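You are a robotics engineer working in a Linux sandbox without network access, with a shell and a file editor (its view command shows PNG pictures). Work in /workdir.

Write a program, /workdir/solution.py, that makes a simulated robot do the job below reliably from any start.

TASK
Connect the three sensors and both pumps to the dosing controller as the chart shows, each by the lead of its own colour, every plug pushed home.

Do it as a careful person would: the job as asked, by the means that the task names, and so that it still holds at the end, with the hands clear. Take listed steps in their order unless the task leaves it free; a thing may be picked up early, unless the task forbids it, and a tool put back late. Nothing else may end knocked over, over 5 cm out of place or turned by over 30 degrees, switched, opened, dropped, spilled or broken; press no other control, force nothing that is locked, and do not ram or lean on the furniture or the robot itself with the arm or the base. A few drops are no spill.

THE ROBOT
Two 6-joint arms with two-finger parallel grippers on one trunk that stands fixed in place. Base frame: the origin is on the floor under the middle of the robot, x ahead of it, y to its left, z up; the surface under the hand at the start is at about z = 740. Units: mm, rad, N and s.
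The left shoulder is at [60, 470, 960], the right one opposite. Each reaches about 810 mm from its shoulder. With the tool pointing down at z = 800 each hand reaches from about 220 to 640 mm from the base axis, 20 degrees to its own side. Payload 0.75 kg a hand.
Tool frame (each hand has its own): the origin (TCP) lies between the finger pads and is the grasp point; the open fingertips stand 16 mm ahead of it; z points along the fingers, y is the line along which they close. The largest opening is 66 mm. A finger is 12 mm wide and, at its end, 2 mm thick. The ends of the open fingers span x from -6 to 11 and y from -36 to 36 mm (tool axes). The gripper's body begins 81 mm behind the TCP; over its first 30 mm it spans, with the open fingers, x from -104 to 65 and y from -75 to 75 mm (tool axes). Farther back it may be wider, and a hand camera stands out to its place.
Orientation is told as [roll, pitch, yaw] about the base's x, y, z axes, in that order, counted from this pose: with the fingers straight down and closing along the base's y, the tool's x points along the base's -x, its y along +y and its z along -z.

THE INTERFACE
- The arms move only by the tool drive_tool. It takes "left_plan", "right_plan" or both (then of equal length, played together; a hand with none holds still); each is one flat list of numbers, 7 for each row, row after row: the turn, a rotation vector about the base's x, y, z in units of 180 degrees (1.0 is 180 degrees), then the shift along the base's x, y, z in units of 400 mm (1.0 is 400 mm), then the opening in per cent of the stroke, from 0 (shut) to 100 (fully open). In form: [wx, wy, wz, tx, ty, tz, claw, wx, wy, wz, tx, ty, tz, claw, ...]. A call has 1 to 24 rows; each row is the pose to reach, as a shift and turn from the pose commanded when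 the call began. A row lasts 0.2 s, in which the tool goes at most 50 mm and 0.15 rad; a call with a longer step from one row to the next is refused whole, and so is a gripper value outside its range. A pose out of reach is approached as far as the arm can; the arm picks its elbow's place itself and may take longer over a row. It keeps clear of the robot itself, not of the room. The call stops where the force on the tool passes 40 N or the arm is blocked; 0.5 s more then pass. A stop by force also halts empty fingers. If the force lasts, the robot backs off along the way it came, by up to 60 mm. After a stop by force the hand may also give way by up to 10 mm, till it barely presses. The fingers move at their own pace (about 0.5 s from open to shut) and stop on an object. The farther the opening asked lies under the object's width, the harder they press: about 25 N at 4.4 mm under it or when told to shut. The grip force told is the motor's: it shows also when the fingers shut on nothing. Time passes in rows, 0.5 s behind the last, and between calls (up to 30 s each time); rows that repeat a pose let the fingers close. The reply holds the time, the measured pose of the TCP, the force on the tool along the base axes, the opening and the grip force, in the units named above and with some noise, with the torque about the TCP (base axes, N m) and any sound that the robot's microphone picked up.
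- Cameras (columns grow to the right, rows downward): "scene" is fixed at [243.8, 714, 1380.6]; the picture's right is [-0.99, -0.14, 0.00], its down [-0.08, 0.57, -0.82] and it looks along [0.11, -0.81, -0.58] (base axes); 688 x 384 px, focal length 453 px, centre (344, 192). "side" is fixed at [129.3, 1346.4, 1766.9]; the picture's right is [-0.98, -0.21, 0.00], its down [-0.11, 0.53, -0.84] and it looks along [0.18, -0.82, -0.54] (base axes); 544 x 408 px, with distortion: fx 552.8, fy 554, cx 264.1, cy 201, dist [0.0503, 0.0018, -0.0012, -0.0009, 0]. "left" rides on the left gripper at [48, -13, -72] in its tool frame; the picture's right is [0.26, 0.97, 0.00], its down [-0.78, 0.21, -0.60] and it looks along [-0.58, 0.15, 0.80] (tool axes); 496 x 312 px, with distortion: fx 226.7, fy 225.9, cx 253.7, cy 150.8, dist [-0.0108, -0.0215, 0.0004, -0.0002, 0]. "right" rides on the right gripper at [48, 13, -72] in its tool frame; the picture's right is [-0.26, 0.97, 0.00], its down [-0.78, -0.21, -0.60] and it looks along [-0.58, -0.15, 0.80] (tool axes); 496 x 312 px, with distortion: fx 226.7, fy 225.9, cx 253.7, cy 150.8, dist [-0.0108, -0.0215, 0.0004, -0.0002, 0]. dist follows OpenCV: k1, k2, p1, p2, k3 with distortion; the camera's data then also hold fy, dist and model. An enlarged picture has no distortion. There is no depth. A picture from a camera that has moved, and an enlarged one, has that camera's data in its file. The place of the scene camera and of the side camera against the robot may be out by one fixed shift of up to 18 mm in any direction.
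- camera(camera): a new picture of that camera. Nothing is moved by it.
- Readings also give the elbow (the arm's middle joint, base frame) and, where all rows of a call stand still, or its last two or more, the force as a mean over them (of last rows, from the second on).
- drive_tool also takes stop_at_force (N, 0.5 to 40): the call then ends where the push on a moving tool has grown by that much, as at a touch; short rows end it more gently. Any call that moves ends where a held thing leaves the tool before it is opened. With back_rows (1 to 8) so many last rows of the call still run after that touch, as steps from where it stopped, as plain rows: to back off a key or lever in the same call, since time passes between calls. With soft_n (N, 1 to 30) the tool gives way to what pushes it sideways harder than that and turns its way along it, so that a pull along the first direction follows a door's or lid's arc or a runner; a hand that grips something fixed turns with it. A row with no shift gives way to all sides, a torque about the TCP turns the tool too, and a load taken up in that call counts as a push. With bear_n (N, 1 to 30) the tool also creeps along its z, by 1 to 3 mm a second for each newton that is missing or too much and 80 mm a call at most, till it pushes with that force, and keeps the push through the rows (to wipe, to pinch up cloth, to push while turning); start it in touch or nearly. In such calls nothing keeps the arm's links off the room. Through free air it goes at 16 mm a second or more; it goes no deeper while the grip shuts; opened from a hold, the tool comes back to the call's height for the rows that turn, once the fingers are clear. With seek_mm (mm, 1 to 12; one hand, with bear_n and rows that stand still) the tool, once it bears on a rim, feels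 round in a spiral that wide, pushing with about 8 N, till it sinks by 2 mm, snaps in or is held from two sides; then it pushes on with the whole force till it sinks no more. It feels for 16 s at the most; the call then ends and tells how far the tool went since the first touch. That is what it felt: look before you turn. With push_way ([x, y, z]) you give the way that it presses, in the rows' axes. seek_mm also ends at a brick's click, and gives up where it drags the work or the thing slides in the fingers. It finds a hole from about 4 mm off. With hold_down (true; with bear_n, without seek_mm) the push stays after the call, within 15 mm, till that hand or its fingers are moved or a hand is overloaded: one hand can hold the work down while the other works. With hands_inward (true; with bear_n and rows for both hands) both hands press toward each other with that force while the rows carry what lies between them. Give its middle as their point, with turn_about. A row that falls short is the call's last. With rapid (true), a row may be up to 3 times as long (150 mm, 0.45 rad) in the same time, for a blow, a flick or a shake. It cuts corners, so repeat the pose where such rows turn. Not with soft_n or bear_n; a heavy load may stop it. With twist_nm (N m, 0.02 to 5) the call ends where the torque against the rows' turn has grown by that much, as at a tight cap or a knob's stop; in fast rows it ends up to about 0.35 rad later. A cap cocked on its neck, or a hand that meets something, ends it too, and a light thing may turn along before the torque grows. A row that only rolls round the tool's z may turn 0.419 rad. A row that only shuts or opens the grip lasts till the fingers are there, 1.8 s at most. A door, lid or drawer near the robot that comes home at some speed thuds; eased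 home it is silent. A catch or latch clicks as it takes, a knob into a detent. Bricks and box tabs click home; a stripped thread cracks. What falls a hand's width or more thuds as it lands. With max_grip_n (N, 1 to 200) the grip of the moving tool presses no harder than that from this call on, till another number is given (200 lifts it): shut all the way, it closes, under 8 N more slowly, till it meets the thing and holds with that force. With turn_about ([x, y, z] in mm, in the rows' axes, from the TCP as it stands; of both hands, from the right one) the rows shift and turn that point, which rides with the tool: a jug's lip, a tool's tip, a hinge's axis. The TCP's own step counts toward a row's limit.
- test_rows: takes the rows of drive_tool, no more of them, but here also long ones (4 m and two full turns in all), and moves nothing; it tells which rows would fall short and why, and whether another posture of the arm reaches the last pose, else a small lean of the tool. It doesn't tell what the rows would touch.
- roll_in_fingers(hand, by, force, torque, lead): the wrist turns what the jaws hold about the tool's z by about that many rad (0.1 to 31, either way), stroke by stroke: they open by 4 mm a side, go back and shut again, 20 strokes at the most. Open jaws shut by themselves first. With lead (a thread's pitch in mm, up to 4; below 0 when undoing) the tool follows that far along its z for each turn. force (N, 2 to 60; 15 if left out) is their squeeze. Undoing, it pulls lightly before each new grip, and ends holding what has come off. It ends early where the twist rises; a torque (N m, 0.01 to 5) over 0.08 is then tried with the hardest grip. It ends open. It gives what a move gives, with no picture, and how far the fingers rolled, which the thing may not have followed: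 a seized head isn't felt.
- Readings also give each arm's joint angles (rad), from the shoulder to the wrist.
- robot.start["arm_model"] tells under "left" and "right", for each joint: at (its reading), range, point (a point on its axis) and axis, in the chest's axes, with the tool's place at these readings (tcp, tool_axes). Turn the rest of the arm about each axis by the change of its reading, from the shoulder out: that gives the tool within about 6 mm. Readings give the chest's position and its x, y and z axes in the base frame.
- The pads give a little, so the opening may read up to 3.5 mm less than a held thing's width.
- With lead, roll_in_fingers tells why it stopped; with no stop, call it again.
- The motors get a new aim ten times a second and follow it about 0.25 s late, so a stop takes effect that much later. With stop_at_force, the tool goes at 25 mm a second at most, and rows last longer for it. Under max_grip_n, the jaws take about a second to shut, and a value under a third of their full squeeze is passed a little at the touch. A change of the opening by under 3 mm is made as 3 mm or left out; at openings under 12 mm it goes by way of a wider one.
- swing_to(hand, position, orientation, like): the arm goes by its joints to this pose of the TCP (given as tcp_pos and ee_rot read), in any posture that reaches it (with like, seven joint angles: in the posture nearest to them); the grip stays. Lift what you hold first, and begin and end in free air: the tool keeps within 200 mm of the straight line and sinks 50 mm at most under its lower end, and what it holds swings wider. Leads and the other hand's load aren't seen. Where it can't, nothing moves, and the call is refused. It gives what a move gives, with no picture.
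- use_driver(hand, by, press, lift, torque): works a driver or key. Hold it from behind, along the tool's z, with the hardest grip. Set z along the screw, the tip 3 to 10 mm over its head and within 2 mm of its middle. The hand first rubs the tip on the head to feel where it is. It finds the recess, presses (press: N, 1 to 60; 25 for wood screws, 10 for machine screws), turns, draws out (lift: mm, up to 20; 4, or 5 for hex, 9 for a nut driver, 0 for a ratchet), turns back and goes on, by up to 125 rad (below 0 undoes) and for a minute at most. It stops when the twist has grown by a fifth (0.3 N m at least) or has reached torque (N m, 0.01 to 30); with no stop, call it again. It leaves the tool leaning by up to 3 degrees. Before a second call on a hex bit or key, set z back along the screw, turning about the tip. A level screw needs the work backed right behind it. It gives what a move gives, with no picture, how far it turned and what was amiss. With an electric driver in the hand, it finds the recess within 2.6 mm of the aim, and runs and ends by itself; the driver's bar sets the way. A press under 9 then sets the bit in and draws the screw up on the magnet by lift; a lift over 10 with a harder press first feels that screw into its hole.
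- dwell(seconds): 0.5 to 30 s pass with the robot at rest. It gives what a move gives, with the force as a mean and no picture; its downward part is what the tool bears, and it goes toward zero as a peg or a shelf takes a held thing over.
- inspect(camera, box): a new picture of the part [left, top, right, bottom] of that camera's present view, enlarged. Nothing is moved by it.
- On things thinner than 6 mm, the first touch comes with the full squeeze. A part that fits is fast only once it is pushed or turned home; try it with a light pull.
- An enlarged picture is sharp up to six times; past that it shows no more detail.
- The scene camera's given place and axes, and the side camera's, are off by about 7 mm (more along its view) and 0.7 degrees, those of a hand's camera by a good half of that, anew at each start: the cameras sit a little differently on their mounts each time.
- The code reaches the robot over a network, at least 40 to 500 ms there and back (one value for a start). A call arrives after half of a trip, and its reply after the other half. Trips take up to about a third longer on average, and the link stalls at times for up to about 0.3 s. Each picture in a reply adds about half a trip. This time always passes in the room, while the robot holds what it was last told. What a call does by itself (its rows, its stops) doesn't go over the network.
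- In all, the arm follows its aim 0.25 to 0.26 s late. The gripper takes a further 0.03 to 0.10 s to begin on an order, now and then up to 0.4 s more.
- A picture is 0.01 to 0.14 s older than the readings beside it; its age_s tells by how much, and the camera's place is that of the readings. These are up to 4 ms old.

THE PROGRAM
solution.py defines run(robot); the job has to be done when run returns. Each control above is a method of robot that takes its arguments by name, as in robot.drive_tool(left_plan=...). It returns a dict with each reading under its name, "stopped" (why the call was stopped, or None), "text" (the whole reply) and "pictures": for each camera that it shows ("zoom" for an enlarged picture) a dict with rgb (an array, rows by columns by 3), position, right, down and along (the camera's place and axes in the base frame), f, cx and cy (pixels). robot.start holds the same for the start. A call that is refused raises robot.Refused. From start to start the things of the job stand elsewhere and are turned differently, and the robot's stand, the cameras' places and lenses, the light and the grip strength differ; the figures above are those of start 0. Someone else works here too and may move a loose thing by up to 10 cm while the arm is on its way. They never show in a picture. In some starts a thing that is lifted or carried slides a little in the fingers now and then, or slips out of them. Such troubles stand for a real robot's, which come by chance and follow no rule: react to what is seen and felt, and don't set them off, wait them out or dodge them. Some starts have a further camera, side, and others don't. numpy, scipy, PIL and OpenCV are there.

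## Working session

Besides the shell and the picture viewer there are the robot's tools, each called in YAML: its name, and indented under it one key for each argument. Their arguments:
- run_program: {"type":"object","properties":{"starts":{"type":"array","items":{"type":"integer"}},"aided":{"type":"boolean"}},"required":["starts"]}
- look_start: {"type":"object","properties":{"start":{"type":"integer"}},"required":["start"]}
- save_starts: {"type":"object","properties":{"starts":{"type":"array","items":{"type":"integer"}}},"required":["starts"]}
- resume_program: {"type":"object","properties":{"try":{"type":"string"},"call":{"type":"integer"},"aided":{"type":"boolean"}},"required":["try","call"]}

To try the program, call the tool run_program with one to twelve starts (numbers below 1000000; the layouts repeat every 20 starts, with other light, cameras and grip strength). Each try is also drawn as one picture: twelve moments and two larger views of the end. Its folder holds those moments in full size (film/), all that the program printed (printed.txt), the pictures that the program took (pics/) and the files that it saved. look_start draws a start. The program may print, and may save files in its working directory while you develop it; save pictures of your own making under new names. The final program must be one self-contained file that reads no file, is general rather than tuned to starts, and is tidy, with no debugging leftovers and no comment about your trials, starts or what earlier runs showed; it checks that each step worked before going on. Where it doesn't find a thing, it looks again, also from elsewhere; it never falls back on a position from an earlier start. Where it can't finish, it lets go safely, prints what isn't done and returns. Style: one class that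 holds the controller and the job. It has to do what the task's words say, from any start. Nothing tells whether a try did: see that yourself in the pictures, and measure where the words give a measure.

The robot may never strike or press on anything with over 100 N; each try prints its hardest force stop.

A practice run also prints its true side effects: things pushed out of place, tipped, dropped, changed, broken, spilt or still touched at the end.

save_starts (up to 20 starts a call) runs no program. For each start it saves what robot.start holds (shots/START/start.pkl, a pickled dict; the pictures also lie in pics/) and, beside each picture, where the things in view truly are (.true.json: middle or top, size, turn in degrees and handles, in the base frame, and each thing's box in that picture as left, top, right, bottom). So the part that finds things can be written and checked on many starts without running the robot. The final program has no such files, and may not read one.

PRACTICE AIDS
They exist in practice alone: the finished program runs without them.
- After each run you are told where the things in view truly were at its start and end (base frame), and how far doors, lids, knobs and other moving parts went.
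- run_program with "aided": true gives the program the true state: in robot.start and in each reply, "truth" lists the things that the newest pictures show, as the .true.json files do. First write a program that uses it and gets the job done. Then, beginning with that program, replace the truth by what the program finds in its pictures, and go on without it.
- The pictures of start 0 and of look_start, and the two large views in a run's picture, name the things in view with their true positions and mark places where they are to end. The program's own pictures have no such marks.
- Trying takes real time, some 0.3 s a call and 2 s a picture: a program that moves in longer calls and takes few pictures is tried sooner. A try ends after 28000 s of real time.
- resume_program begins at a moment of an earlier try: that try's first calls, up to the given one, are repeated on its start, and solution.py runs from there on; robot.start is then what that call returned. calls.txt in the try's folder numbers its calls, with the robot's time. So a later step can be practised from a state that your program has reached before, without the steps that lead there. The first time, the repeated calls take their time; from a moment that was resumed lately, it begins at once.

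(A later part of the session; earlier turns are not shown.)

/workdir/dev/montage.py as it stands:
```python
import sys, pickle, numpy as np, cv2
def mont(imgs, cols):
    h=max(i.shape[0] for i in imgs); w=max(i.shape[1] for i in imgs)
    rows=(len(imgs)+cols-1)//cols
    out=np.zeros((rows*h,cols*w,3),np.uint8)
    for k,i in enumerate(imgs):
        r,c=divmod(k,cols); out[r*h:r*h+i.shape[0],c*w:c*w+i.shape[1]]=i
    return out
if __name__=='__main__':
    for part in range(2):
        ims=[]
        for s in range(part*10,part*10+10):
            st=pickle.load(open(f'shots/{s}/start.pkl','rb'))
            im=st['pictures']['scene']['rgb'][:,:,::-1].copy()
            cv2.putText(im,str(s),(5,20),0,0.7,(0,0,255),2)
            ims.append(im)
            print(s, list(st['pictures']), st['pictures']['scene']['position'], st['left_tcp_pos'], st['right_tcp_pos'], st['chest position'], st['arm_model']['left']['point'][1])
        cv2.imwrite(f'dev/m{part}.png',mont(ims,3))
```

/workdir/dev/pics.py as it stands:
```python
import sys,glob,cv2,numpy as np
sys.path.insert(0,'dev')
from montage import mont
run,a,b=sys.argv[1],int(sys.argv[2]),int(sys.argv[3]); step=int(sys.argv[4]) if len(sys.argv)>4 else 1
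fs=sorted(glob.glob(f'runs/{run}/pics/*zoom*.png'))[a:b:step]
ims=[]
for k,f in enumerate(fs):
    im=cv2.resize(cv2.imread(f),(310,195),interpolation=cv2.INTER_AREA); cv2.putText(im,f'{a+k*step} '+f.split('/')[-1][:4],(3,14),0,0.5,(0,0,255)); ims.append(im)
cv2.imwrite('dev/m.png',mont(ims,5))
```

View /workdir/dev/m.png

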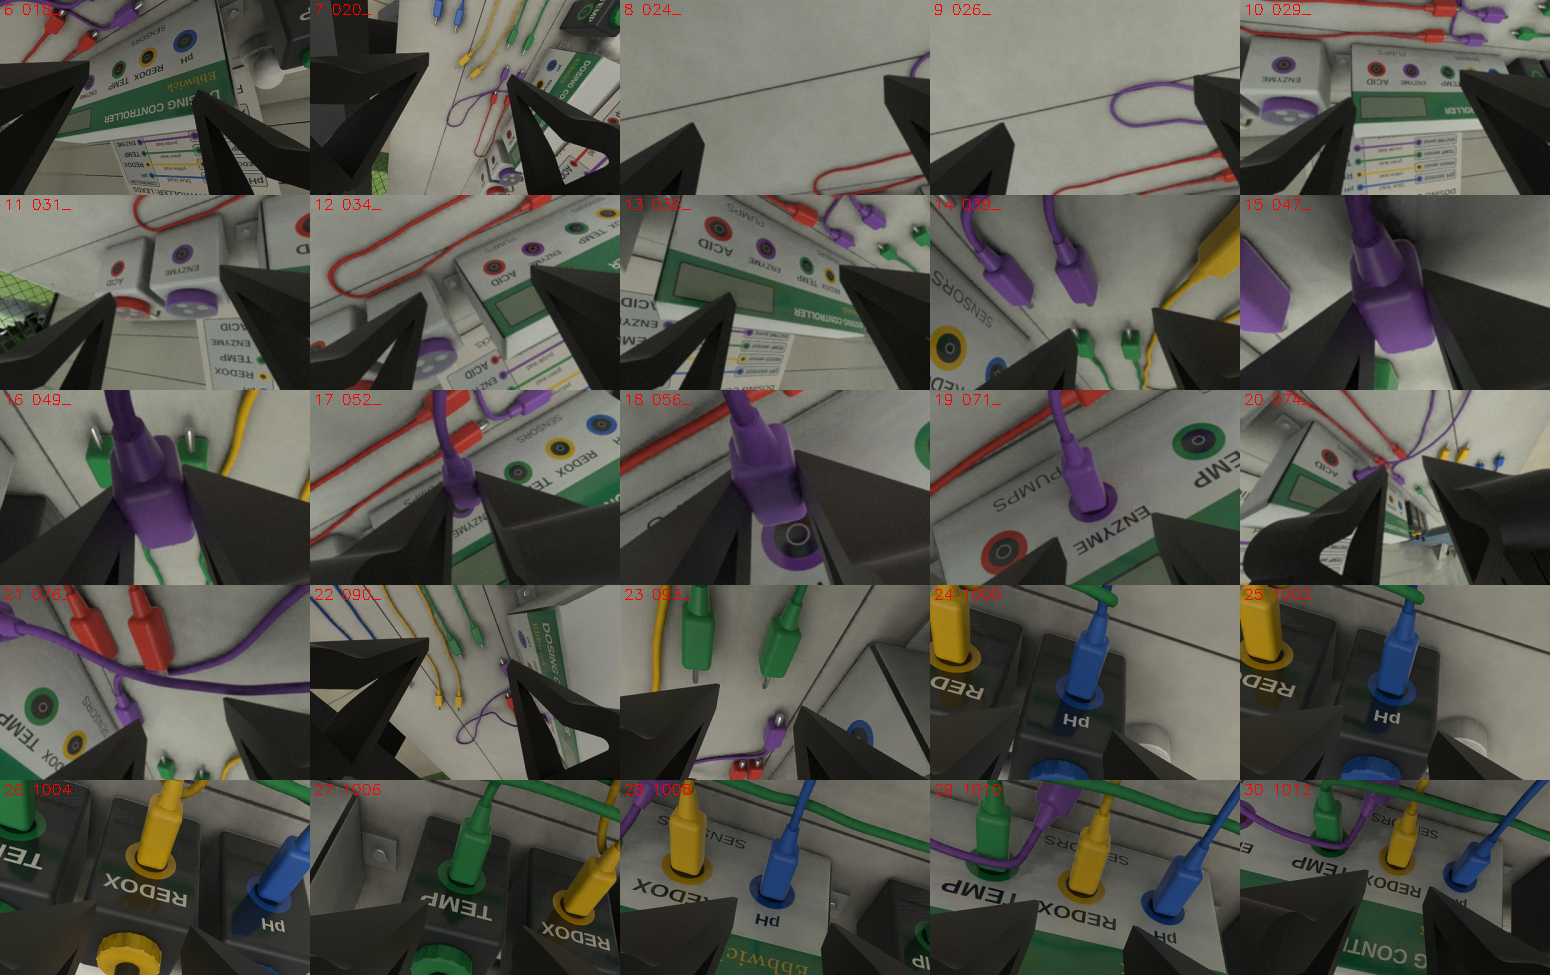

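```bash
cd /workdir; sed -i "s#sorted(glob.glob(f'runs/{run}/pics/\*zoom\*.png'))#sorted(glob.glob(f'runs/{run}/pics/*zoom*.png'),key=lambda f:int(f.split('/')[-1].split('_')[0]))#" dev/pics.py; python3 dev/pics.py 052_start70119 20 160 4
```

```text
(no output)
```

View /workdir/dev/m.png

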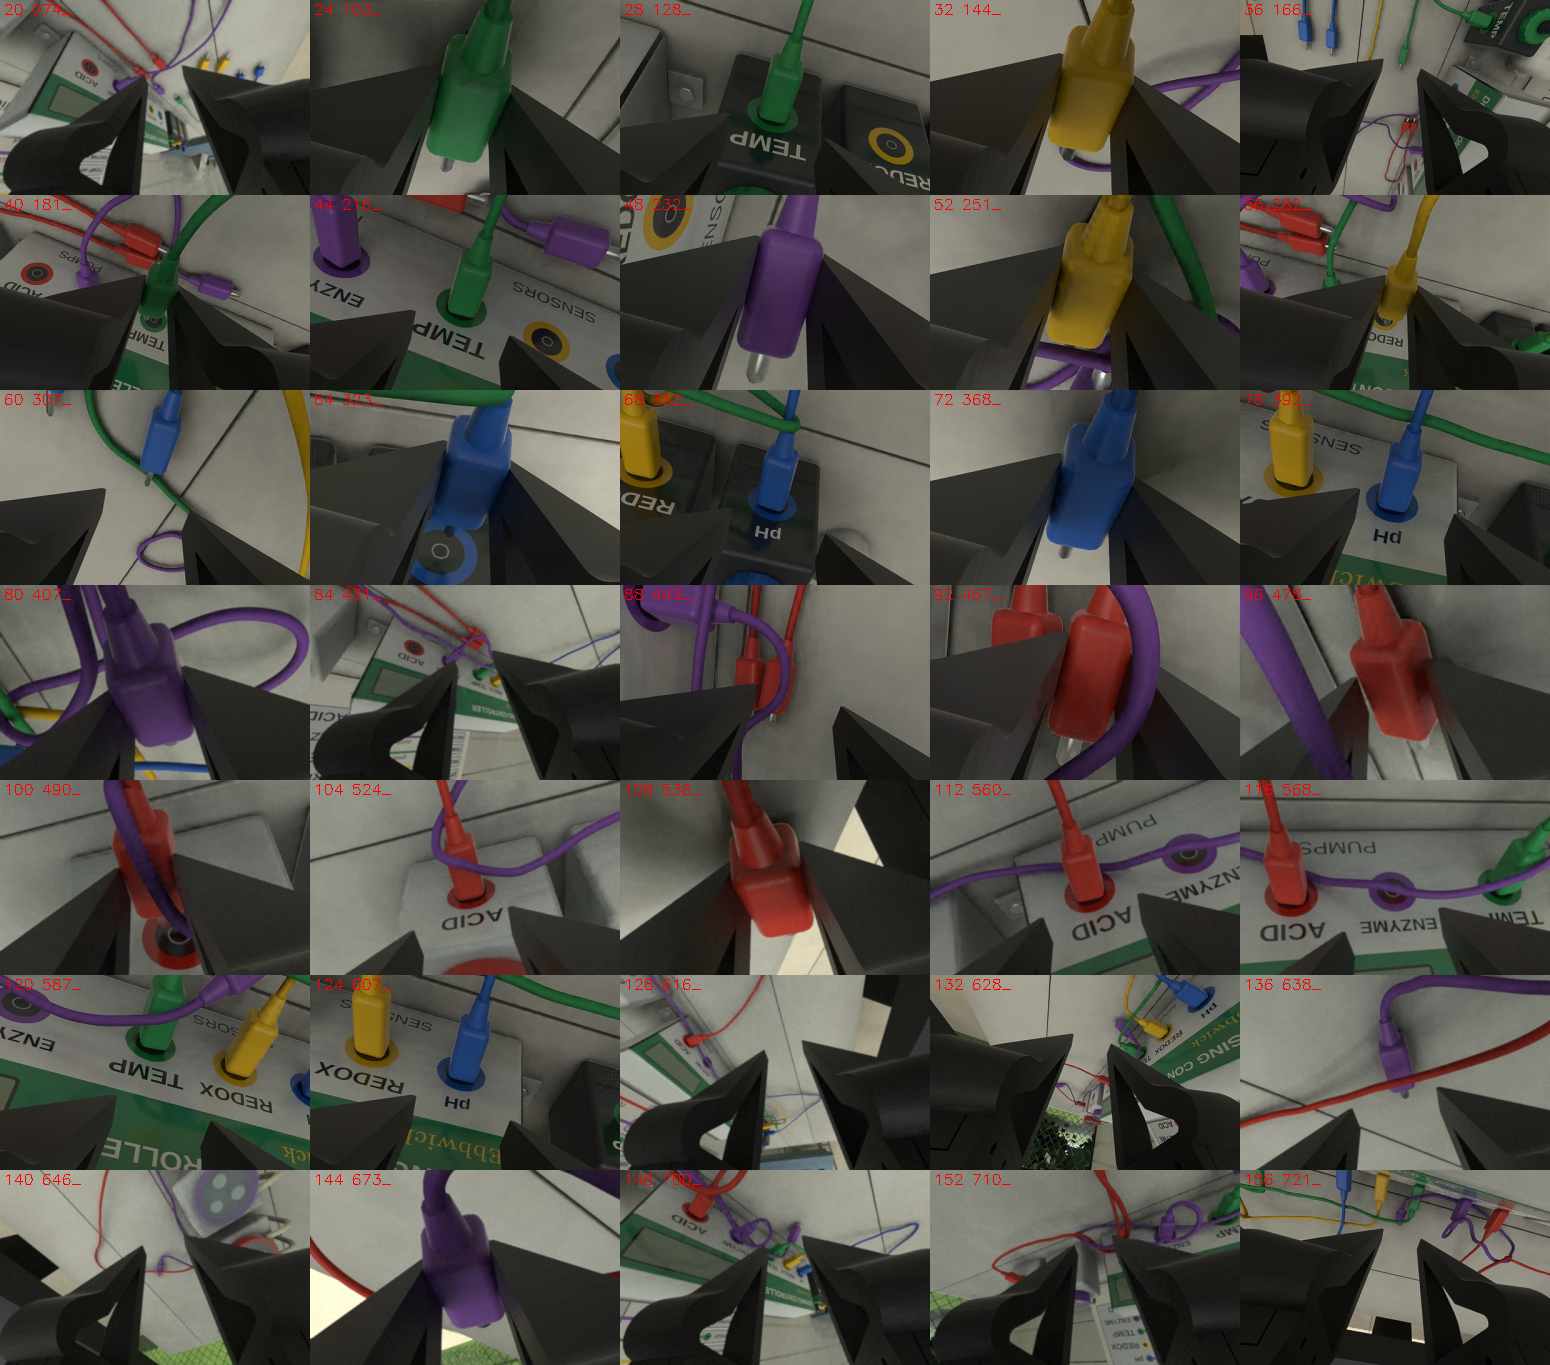

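```bash
cd /workdir && ls dev src && cat dev/build.sh && wc -l src/*.py && sed -n 1,330p src/c_job.py
```

```text
dev:
ba.py
ba0.pkl
ba1.pkl
ba11.pkl
ba13.pkl
ba2.py
ba6.pkl
base.py
build.sh
cam0.pkl
cam1.pkl
cam11.pkl
cam13.pkl
cam6.pkl
debug.py
e1.py
e2.py
e3.py
e4.py
e5.py
e6.py
e7.py
ebase.py
fake.py
faults.py
final_v8.py
fitarm.py
kin.py
lib.py
m.png
m0.png
m1.png
m2.png
montage.py
o1
o2
obs0.pkl
obs1.pkl
obs11.pkl
obs13.pkl
obs6.pkl
only_insert.py
only_tug.py
pics.py
pstat.py
s.sh
show.py
sub.py
sum.py
t1.py
t2.py
t20.py
t21.py
t22.py
t23.py
t24.py
t25.py
t26.py
t27.py
t28.py
t3.py
t30.py
t31.py
t32.py
t33.py
t34.py
t4.py
t40.py
t41.py
t42.py
t43.py
t44.py
t45.py
t46.py
t47.py
t48.py
t49.py
t5.py
t9.py
t_cov.py
t_cov2.py
t_low.py
t_tugplace.py
tips.py
vis0.py
vis1.py

src:
a_head.py
b_core.py
c_job.py
#!/bin/bash
cd /workdir; cat src/a_head.py > solution.py; printf '\n\n' >> solution.py; cat src/b_core.py src/c_job.py >> solution.py
if [ "$1" != final ]; then cat dev/debug.py >> solution.py; fi
if [ -n "$2" ]; then echo "RESUME = ('$1', $2)" >> solution.py; fi
python3 -m py_compile solution.py
  609 src/a_head.py
  322 src/b_core.py
  792 src/c_job.py
 1723 total

    def travel(self, arm, tool, stride=35.0):
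        """Goes to a pose, with the other arm out of the way."""
        for other in self.arms.values():
            if other is not arm:
                self.park(other)
        arm.working = True
        self.go_round(arm, tool, stride)

    def go_round(self, arm, tool, stride):
        """Goes to a pose, by way of higher poses if the straight way is too near to things."""
        start, points = self.true_tool(arm), self.outline(arm, arm.opening)
        enough = min(15, self.clearance(start, points) - 2, self.clearance(tool, points) - 2)
        routes = []
        for lift in (0, 30, 60, 100, 140):
            height = min(start[2, 3], tool[2, 3]) + lift
            via = [self.stepped_back(arm, end, height) for end in (start, tool)] if lift else []
            postures = [arm.joints] + [backward(arm, waypoint) for waypoint in via + [tool]]
            if any(joints is None for joints in postures):
                continue
            gap = min(self.clearance(row, points) for first, last in zip(postures, postures[1:])
                      for row in self.path_between(arm, first, last, 20))
            routes.append((gap, -lift, via))
            if gap >= enough:
                break
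        if not routes or max(routes)[0] < enough - 8:
            raise RuntimeError("there is no clear way to a pose")
        self.move(arm, tool, stride, max(routes)[2], may_spin=True)

    def stepped_back(self, arm, tool, height):
        """The pose raised to at least this height, drawn toward the open table and kept in reach."""
        lift = max(0, height - tool[2, 3])
        inward = np.clip(((STAND_FRONT + self.row()[0, 3]) / 2 - tool[0, 3]) / 300, -0.3, 0.3)
        tool = pose(lift * (Z + inward * X)) @ tool
        wrist = carried(tool, -Z * WRIST) - arm.points[1]
        return pose(-wrist * max(0, 1 - (FULL_STRETCH - 12) / np.linalg.norm(wrist))) @ tool

    def park(self, arm):
        """Takes an arm up and off to its own side."""
        if arm.working:
            self.go_round(arm, hand((250, 380 * arm.side, 1000), yaw=-25 * arm.side), 35.0)
            arm.working = False

    # ------------------------------------------------------------ judging poses

    @staticmethod
    def outline(arm, opening):
        """The hand's points, with those of the plug that it holds."""
        if arm.held is None:
            return hand_points(opening)
        plug = carried(arm.held, np.outer((-24, 0, 14, 28), X))
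        return np.vstack([hand_points(2 * HALF_WIDTH), np.c_[plug, (4, 8, 8, 3)]])

    def clearance(self, tool, points):
        """How far the hand keeps from the devices, the chart, the table, the stand and the plugged plugs."""
        if not self.row_found:
            return np.inf
        x, y, z = carried(inverse(self.row()) @ tool, points[:, :3]).T
        gaps = [np.max([-x, z - DEVICE_TOP, np.abs(y) - ROW_HALF_LENGTH], axis=0),
                np.maximum(CHART_BEHIND - x, z - CHART_TOP),
                z + SOCKET_HEIGHT + 12 * (points[:, 2] > -20),
                stand_gap(carried(tool, points[:, :3])) - 4]
        gaps += [np.linalg.norm([np.minimum(x + 45, 0), y - SOCKETS[key], z], axis=0) - 9
                 for key in self.plugged]
        return np.min(gaps - points[:, 3])

    def strain(self, arm, tool, points):
        """How awkward a pose is for the arm and how tight for the hand; infinite if it is not to be had."""
        stretch = np.linalg.norm(carried(tool, -Z * WRIST) - arm.points[1])
        joints = backward(arm, tool) if stretch < FULL_STRETCH - 12 else None
        if joints is None or joints[4] < 0.2 or np.any(np.abs(joints - arm.middle) > arm.travel - JOINT_MARGIN):
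            return np.inf
        gap = self.clearance(tool, points)
        if tool[0, 3] < STAND_FRONT + 150:
            as_sent = raised(forward(arm, joints - self.unknowns[arm.slots][:6]), -7)
            gap = min(gap, stand_gap(carried(as_sent, points[:, :3])).min() - KEEP_OFF)
        if gap < 1:
            return np.inf
        excess = (stretch - 520) / 35, (0.5 - joints[4]) / 0.2, (abs(joints[5]) - 2.5) / 0.25, (10 - gap) / 6
        return np.sum(np.maximum(0, excess) ** 2)

    @staticmethod
    def aimed(arm, point, distance, lean, tilt, yaw):
        """The pose from which the camera sees a point clear of the fingers."""
        tool = hand(lean=lean, tilt=tilt, yaw=yaw)
        sight = arm.mount[:3, 3] + distance * np.array([-0.33, 0.08 * arm.side, 0.94])
        return pose(point - carried(tool, sight)) @ tool

    @staticmethod
    def seated(socket, colour, roll, depth):
        """The pose of a plug whose tip is this deep in a socket."""
        return socket @ pose(X * (depth - HALF_LENGTH - PIN[colour]), roll=roll * DEG)

    def best_roll(self, arm, key, held):
        """The easiest roll about the socket's axis for putting a held plug in: (cost, roll)."""
        socket, points, choices = self.socket(key), hand_points(30), []
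        for roll in range(-40, 41, 10):
            home, before = (self.seated(socket, key[0], roll, depth) @ inverse(held)
                            for depth in (PIN[key[0]], -30))
            cost = self.strain(arm, home, points) + self.strain(arm, raised(before, 20), points) / 4
            choices.append((cost + (roll / 25) ** 2, roll))
        return min(choices)

    def go_to_see(self, point, distance, stances):
        """Goes to the easiest stance (cost, arm, tilt, yaw) that has a point in view; gives its arm."""
        choices = []
        for cost, arm, tilt, yaw in stances:
            tool = self.aimed(arm, point, distance, 0, tilt, yaw)
            cost += self.strain(arm, tool, hand_points(arm.opening)) + (not arm.working)
            choices.append((cost, arm, tool))
        cost, arm, tool = cheapest(choices)
        if cost == np.inf:
            return None
        self.travel(arm, tool)
        return arm

    # ------------------------------------------------------------ finding the devices

    def calibrate(self, arm):
        """Finds the camera's place on the hand, the row of sockets, and the errors of the arm."""
        views = []
        for x, y, z in ((300, 200, 920), (280, 100, 940), (260, 300, 900), (320, 160, 980), (240, 180, 900)):
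            self.travel(arm, hand((x, y * arm.side, z)))
            views.append(self.look_at(arm, (8, 0, 15), 2.0))
            if len(views) > 1 and self.calibrate_mount(arm, views):
                break
        for x, y, yaw in ((540, 60, -10), (480, -40, -30), (580, 200, 0), (460, 140, -20), (620, 20, -20)):
            if self.row_found:
                break
            place = (x, y * arm.side, TABLE + SOCKET_HEIGHT)
            self.travel(arm, self.aimed(arm, place, 320, 0, 30, yaw * arm.side))
            self.sight_rings(self.look_at(arm, (20, 0, 15), 1.2), rough=True)
        if not self.row_found:
            raise RuntimeError("the sockets were not found")
        sightings = 0
        for y, distance, lean, tilt, yaw in ((70, 230, 0, 32, -25), (240, 200, 15, 30, 15),
                                             (120, 190, -20, 22, -5), (40, 200, 10, 35, -45),
                                             (250, 250, 0, 25, -15), (180, 260, 0, 35, 0)):
            tool = self.aimed(arm, carried(self.row(), Y * y * arm.side), distance, lean * arm.side, tilt,
                              yaw * arm.side + heading(self.row()) / DEG)
            if sightings < 4 and self.strain(arm, tool, hand_points(STROKE)) < np.inf:
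                self.travel(arm, tool)
                sightings += bool(self.sight_rings(self.look_at(arm, (20, 0, 15), 1.2), rough=True))

    # ------------------------------------------------------------ finding the plugs

    def open_sockets(self, colour):
        return [key for key in SOCKETS if key[0] == colour and key not in self.plugged]

    @staticmethod
    def in_clear_view(view, points):
        """Whether points lie well within the picture, and clear of the fingers."""
        x, _, z = ((points - view.camera[:3, 3]) @ view.tool[:3, :3]).T
        return in_picture(view, project(view, points), 12) & (-x < 0.5 * z)

    def note_plugs(self, view):
        """Brings the list of loose plugs up to date with a view of the table."""
        cords, eye = cords_in(view), view.camera[:3, 3]
        for colour in HUE:
            seated = [carried(self.socket(key), -X * 16) for key in self.plugged if key[0] == colour]

            def wanted(place):
                x, y, _ = carried(inverse(self.row()), place)
                sight = (place - eye) / np.linalg.norm(place - eye)
                return ((x < -4 or abs(y) > ROW_HALF_LENGTH) and np.linalg.norm(place - eye) < 480
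                        and all(np.linalg.norm(np.cross(sight, plug - eye)) > 18 for plug in seated))

            count = len(self.open_sockets(colour))
            found = plugs_in(view, colour, wanted) if count else []
            for plug in found:
                plug.fresh = bool(self.in_clear_view(view, plug.pose[:3, 3]))
                note_room(view, cords, plug)
            kept = [plug for plug in self.loose if plug.colour == colour
                    and not self.in_clear_view(view, plug.pose[:3, 3])]
            for plug in found:
                twins = [old for old in kept if np.linalg.norm(old.pose[:3, 3] - plug.pose[:3, 3]) < 15]
                if plug.fresh or not any(old.fresh for old in twins):
                    kept = [old for old in kept if not any(old is twin for twin in twins)] + [plug]
            kept.sort(key=lambda plug: -plug.quality - 0.15 * plug.fresh)
            self.loose = [plug for plug in self.loose if plug.colour != colour] + kept[:count]
        view.cords = cords
        self.table_views = [view] + self.table_views[:7]

    def overlook(self, place, yaw, distance, arms):
        """Looks down on a place on the table from the easiest pose that is turned about this way."""
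        stances = [((turn / 90) ** 2 + (tilt + 10) / 30, arm, tilt, yaw / DEG + turn)
                   for arm in arms for turn in range(-180, 180, 20) for tilt in (-10, 5, 20)]
        arm = self.go_to_see(place, distance, stances)
        if arm:
            self.note_plugs(self.look(arm))

    def search(self, colours, thorough):
        """Looks over the table until the plugs of these colours, or at least one of them, are known."""
        missing = sum(len(self.open_sockets(colour)) for colour in colours)
        side = 1 if sum(SOCKETS[colour, "device"] for colour in colours) > 0 else -1
        x, y, _ = self.row()[:3, 3]
        places = [(x - 170, y + along * side, -90 * side) for along in (50, 170, -60, 290)]
        if thorough:
            places += [(x - back, y + along * side, 0) for back in (70, 200, 320) for along in (100, 330, -130)]
            places += [(x - 170, y + along * side, -90 * side) for along in (420, -200, -340)]
        for x, y, yaw in places:
            if sum(plug.colour in colours for plug in self.loose) >= (1 if thorough else missing):
                return
            place = np.array([max(x, STAND_FRONT + 50), y, TABLE])
            self.overlook(place, (yaw + 55 * side * self.vain_searches) * DEG, 290 - 20 * self.vain_searches,
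                          self.arms.values())
        self.vain_searches += thorough and not self.loose

    # ------------------------------------------------------------ choosing what to do next

    def socket_for(self, plug):
        """A free socket for a plug; of two plugs, each gets the one that leaves the lead uncrossed."""
        keys = sorted(self.open_sockets(plug.colour), key=SOCKETS.get)
        others = [other for other in self.loose if other.colour == plug.colour and other is not plug]
        if len(keys) == 1 or not others:
            return max(keys, key=lambda key: key[1] == "device")
        left = plug.pose[:3, 1] + others[0].pose[:3, 1]
        return keys[int(left @ (plug.pose[:3, 3] - others[0].pose[:3, 3]) > 0)]

    def plan_for(self, plug):
        """The best hand and grip for a plug; a grip that can't put it in may still serve to move it."""
        key, flat = self.socket_for(plug), pose(plug.pose[:3, 3], yaw=heading(plug.pose))
        roll, pitch, _ = rotation_vector(flat[:3, :3].T @ plug.pose[:3, :3]) / DEG
        points = hand_points(plug.opening)
        best = Record(cost=np.inf, plug=plug, key=key, arm=None)
        for arm, tilt in itertools.product(self.arms.values(), (22, 17, 27, 12, 32, 2, -12)):
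            cost, lean = min((self.strain(arm, flat @ grip_on_plug(lean, tilt, plug.shift), points)
                              + ((lean - roll / 2) / 12) ** 2, lean) for lean in range(-32, 33, 8))
            cost += min(((tilt + pitch - 22) / 12) ** 2, 3) + 0.5 * (not arm.working)
            cost += 2 * sum(self.failed_grips.count((key, arm.name, tilt + near)) for near in (-5, 0, 5))
            if cost < best.cost:
                held = inverse(grip_on_plug(0, tilt + pitch - 3, plug.shift + 3))
                cost += min(10, self.best_roll(arm, key, held)[0])
            if cost < best.cost:
                best = Record(cost=cost, plug=plug, key=key, arm=arm, lean=lean, tilt=tilt)
        return best

    def choose(self):
        """The next plug: one that lies clear, near the devices, and hasn't given trouble."""
        def cost(plan):
            plug = plan.plug
            distance = -carried(inverse(self.row()), plug.pose[:3, 3])[0]
            return (0.15 * min(plan.cost, 50) + 3 * plug.crowding + 5 * plug.covered + 4 * (1 - plug.quality)
                    + distance / 30 + self.setbacks[plug.colour] ** 2 - 0.5 * plug.fresh
                    + 2 * bool(plan.arm and not plan.arm.working))

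        self.loose = [plug for plug in self.loose if self.open_sockets(plug.colour)]
        for _ in range(12):
            if not self.loose:
                self.search([colour for colour in HUE if self.open_sockets(colour)], thorough=True)
            if not self.loose:
                break
            plan = min(map(self.plan_for, self.loose), key=cost)
            plug = plan.plug
            if plug.fresh:
                return plan
            self.forget(plug)
            arms = [plan.arm] if plan.arm else self.arms.values()
            self.overlook(plug.pose[:3, 3], heading(plug.pose), 220, arms)
        raise RuntimeError("no loose plug was seen clearly")

    def forget(self, plug):
        self.loose = [other for other in self.loose if other is not plug]

    # ------------------------------------------------------------ picking a plug up

    @staticmethod
    def above(plan, height):
        """The pose of the planned grip, drawn back along the fingers' lean to this height."""
        flat = pose(plan.plug.pose[:3, 3], yaw=heading(plan.plug.pose))
        flat[2, 3] = max(flat[2, 3] - 0.5, TABLE + 5.5)
        lift = pose(rotation(X * plan.lean * DEG) @ Z * height)
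        return flat @ lift @ grip_on_plug(plan.lean, plan.tilt, plan.plug.shift)

    def close_look(self, plan):
        """Goes to just above a plug and looks at it again; tells whether it still points the same way."""
        arm, plug = plan.arm, plan.plug
        arm.opening = 32
        self.travel(arm, self.above(plan, 48))
        view = self.look_at(arm, carried(inverse(self.true_tool(arm)), plug.pose[:3, 3]), 1.8)
        found = plugs_in(view, plug.colour, lambda place: np.linalg.norm(place - plug.pose[:3, 3]) < 25)
        seen = min((seen for seen in found if seen.pose[:3, 0] @ plug.pose[:3, 0] > 0.9), default=None,
                   key=lambda seen: np.linalg.norm(seen.pose[:3, 3] - plug.pose[:3, 3]))
        if seen is None or seen.quality < 0.6:
            standing = standing_plug(view, plug)
            seen = standing if standing.quality > 0.75 else seen
        if seen is None:
            plug.fresh = False
            raise RuntimeError("the plug is no longer where it was")
        same_way = seen.pose[:3, 0] @ plug.pose[:3, 0] > 0.9
        plug.pose, plug.eye = seen.pose, seen.eye
        note_room(view, cords_in(view), plug)
        return same_way

    def pick(self, plan, picky):
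        """Grips a plug and lifts it; if picky, it lets go and gives False where it catches another lead."""
        arm, plug = plan.arm, plan.plug
        arm.opening = plug.opening
        self.lower(arm, lambda height: self.above(plan, height))
        width = self.set_opening(arm, 0)
        if not NARROWEST_GRIP < width < WIDEST_GRIP:
            raise RuntimeError(f"the fingers hold {width} mm, not a plug")
        held = squeezed(inverse(self.true_tool(arm)) @ plug.pose, width)
        if picky and other_lead_caught(self.look_at(arm, held[:3, 3], 3.0), plug.colour, held, width):
            self.release(arm)
            return False
        arm.held = held
        self.forget(plug)
        clear = self.above(plan, 25)
        self.move(arm, self.stepped_back(arm, clear, clear[2, 3] + 45), 12, via=[clear])
        self.measure_held(arm, plug.colour, self.look_at(arm, arm.held[:3, 3], 3.0))
        self.snags[plug.colour] = 0
        return True

    def lower(self, arm, above):
        """Brings the open fingers down round a thing; `above` gives the pose at each height over it."""
        self.move(arm, above(30))
        self.servo(arm, above(16), 2.5, tries=3)
        self.unsettle()
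        self.move(arm, above(7), 6)
        blocked = self.miss(arm, above(7))[2] < -5 and self.force(arm)[2] > 20
        for _ in range(0 if blocked else 2):
            self.move(arm, above(0), 6)
            if self.force(arm)[2] > 11 or np.linalg.norm(self.miss(arm, above(0))) < 2:
                break
        short = np.linalg.norm(self.miss(arm, above(0)))
        if self.force(arm)[2] > 15:
            self.ease_off(arm)
        if short > 7:
            raise RuntimeError("something is in the way of the fingers")
```

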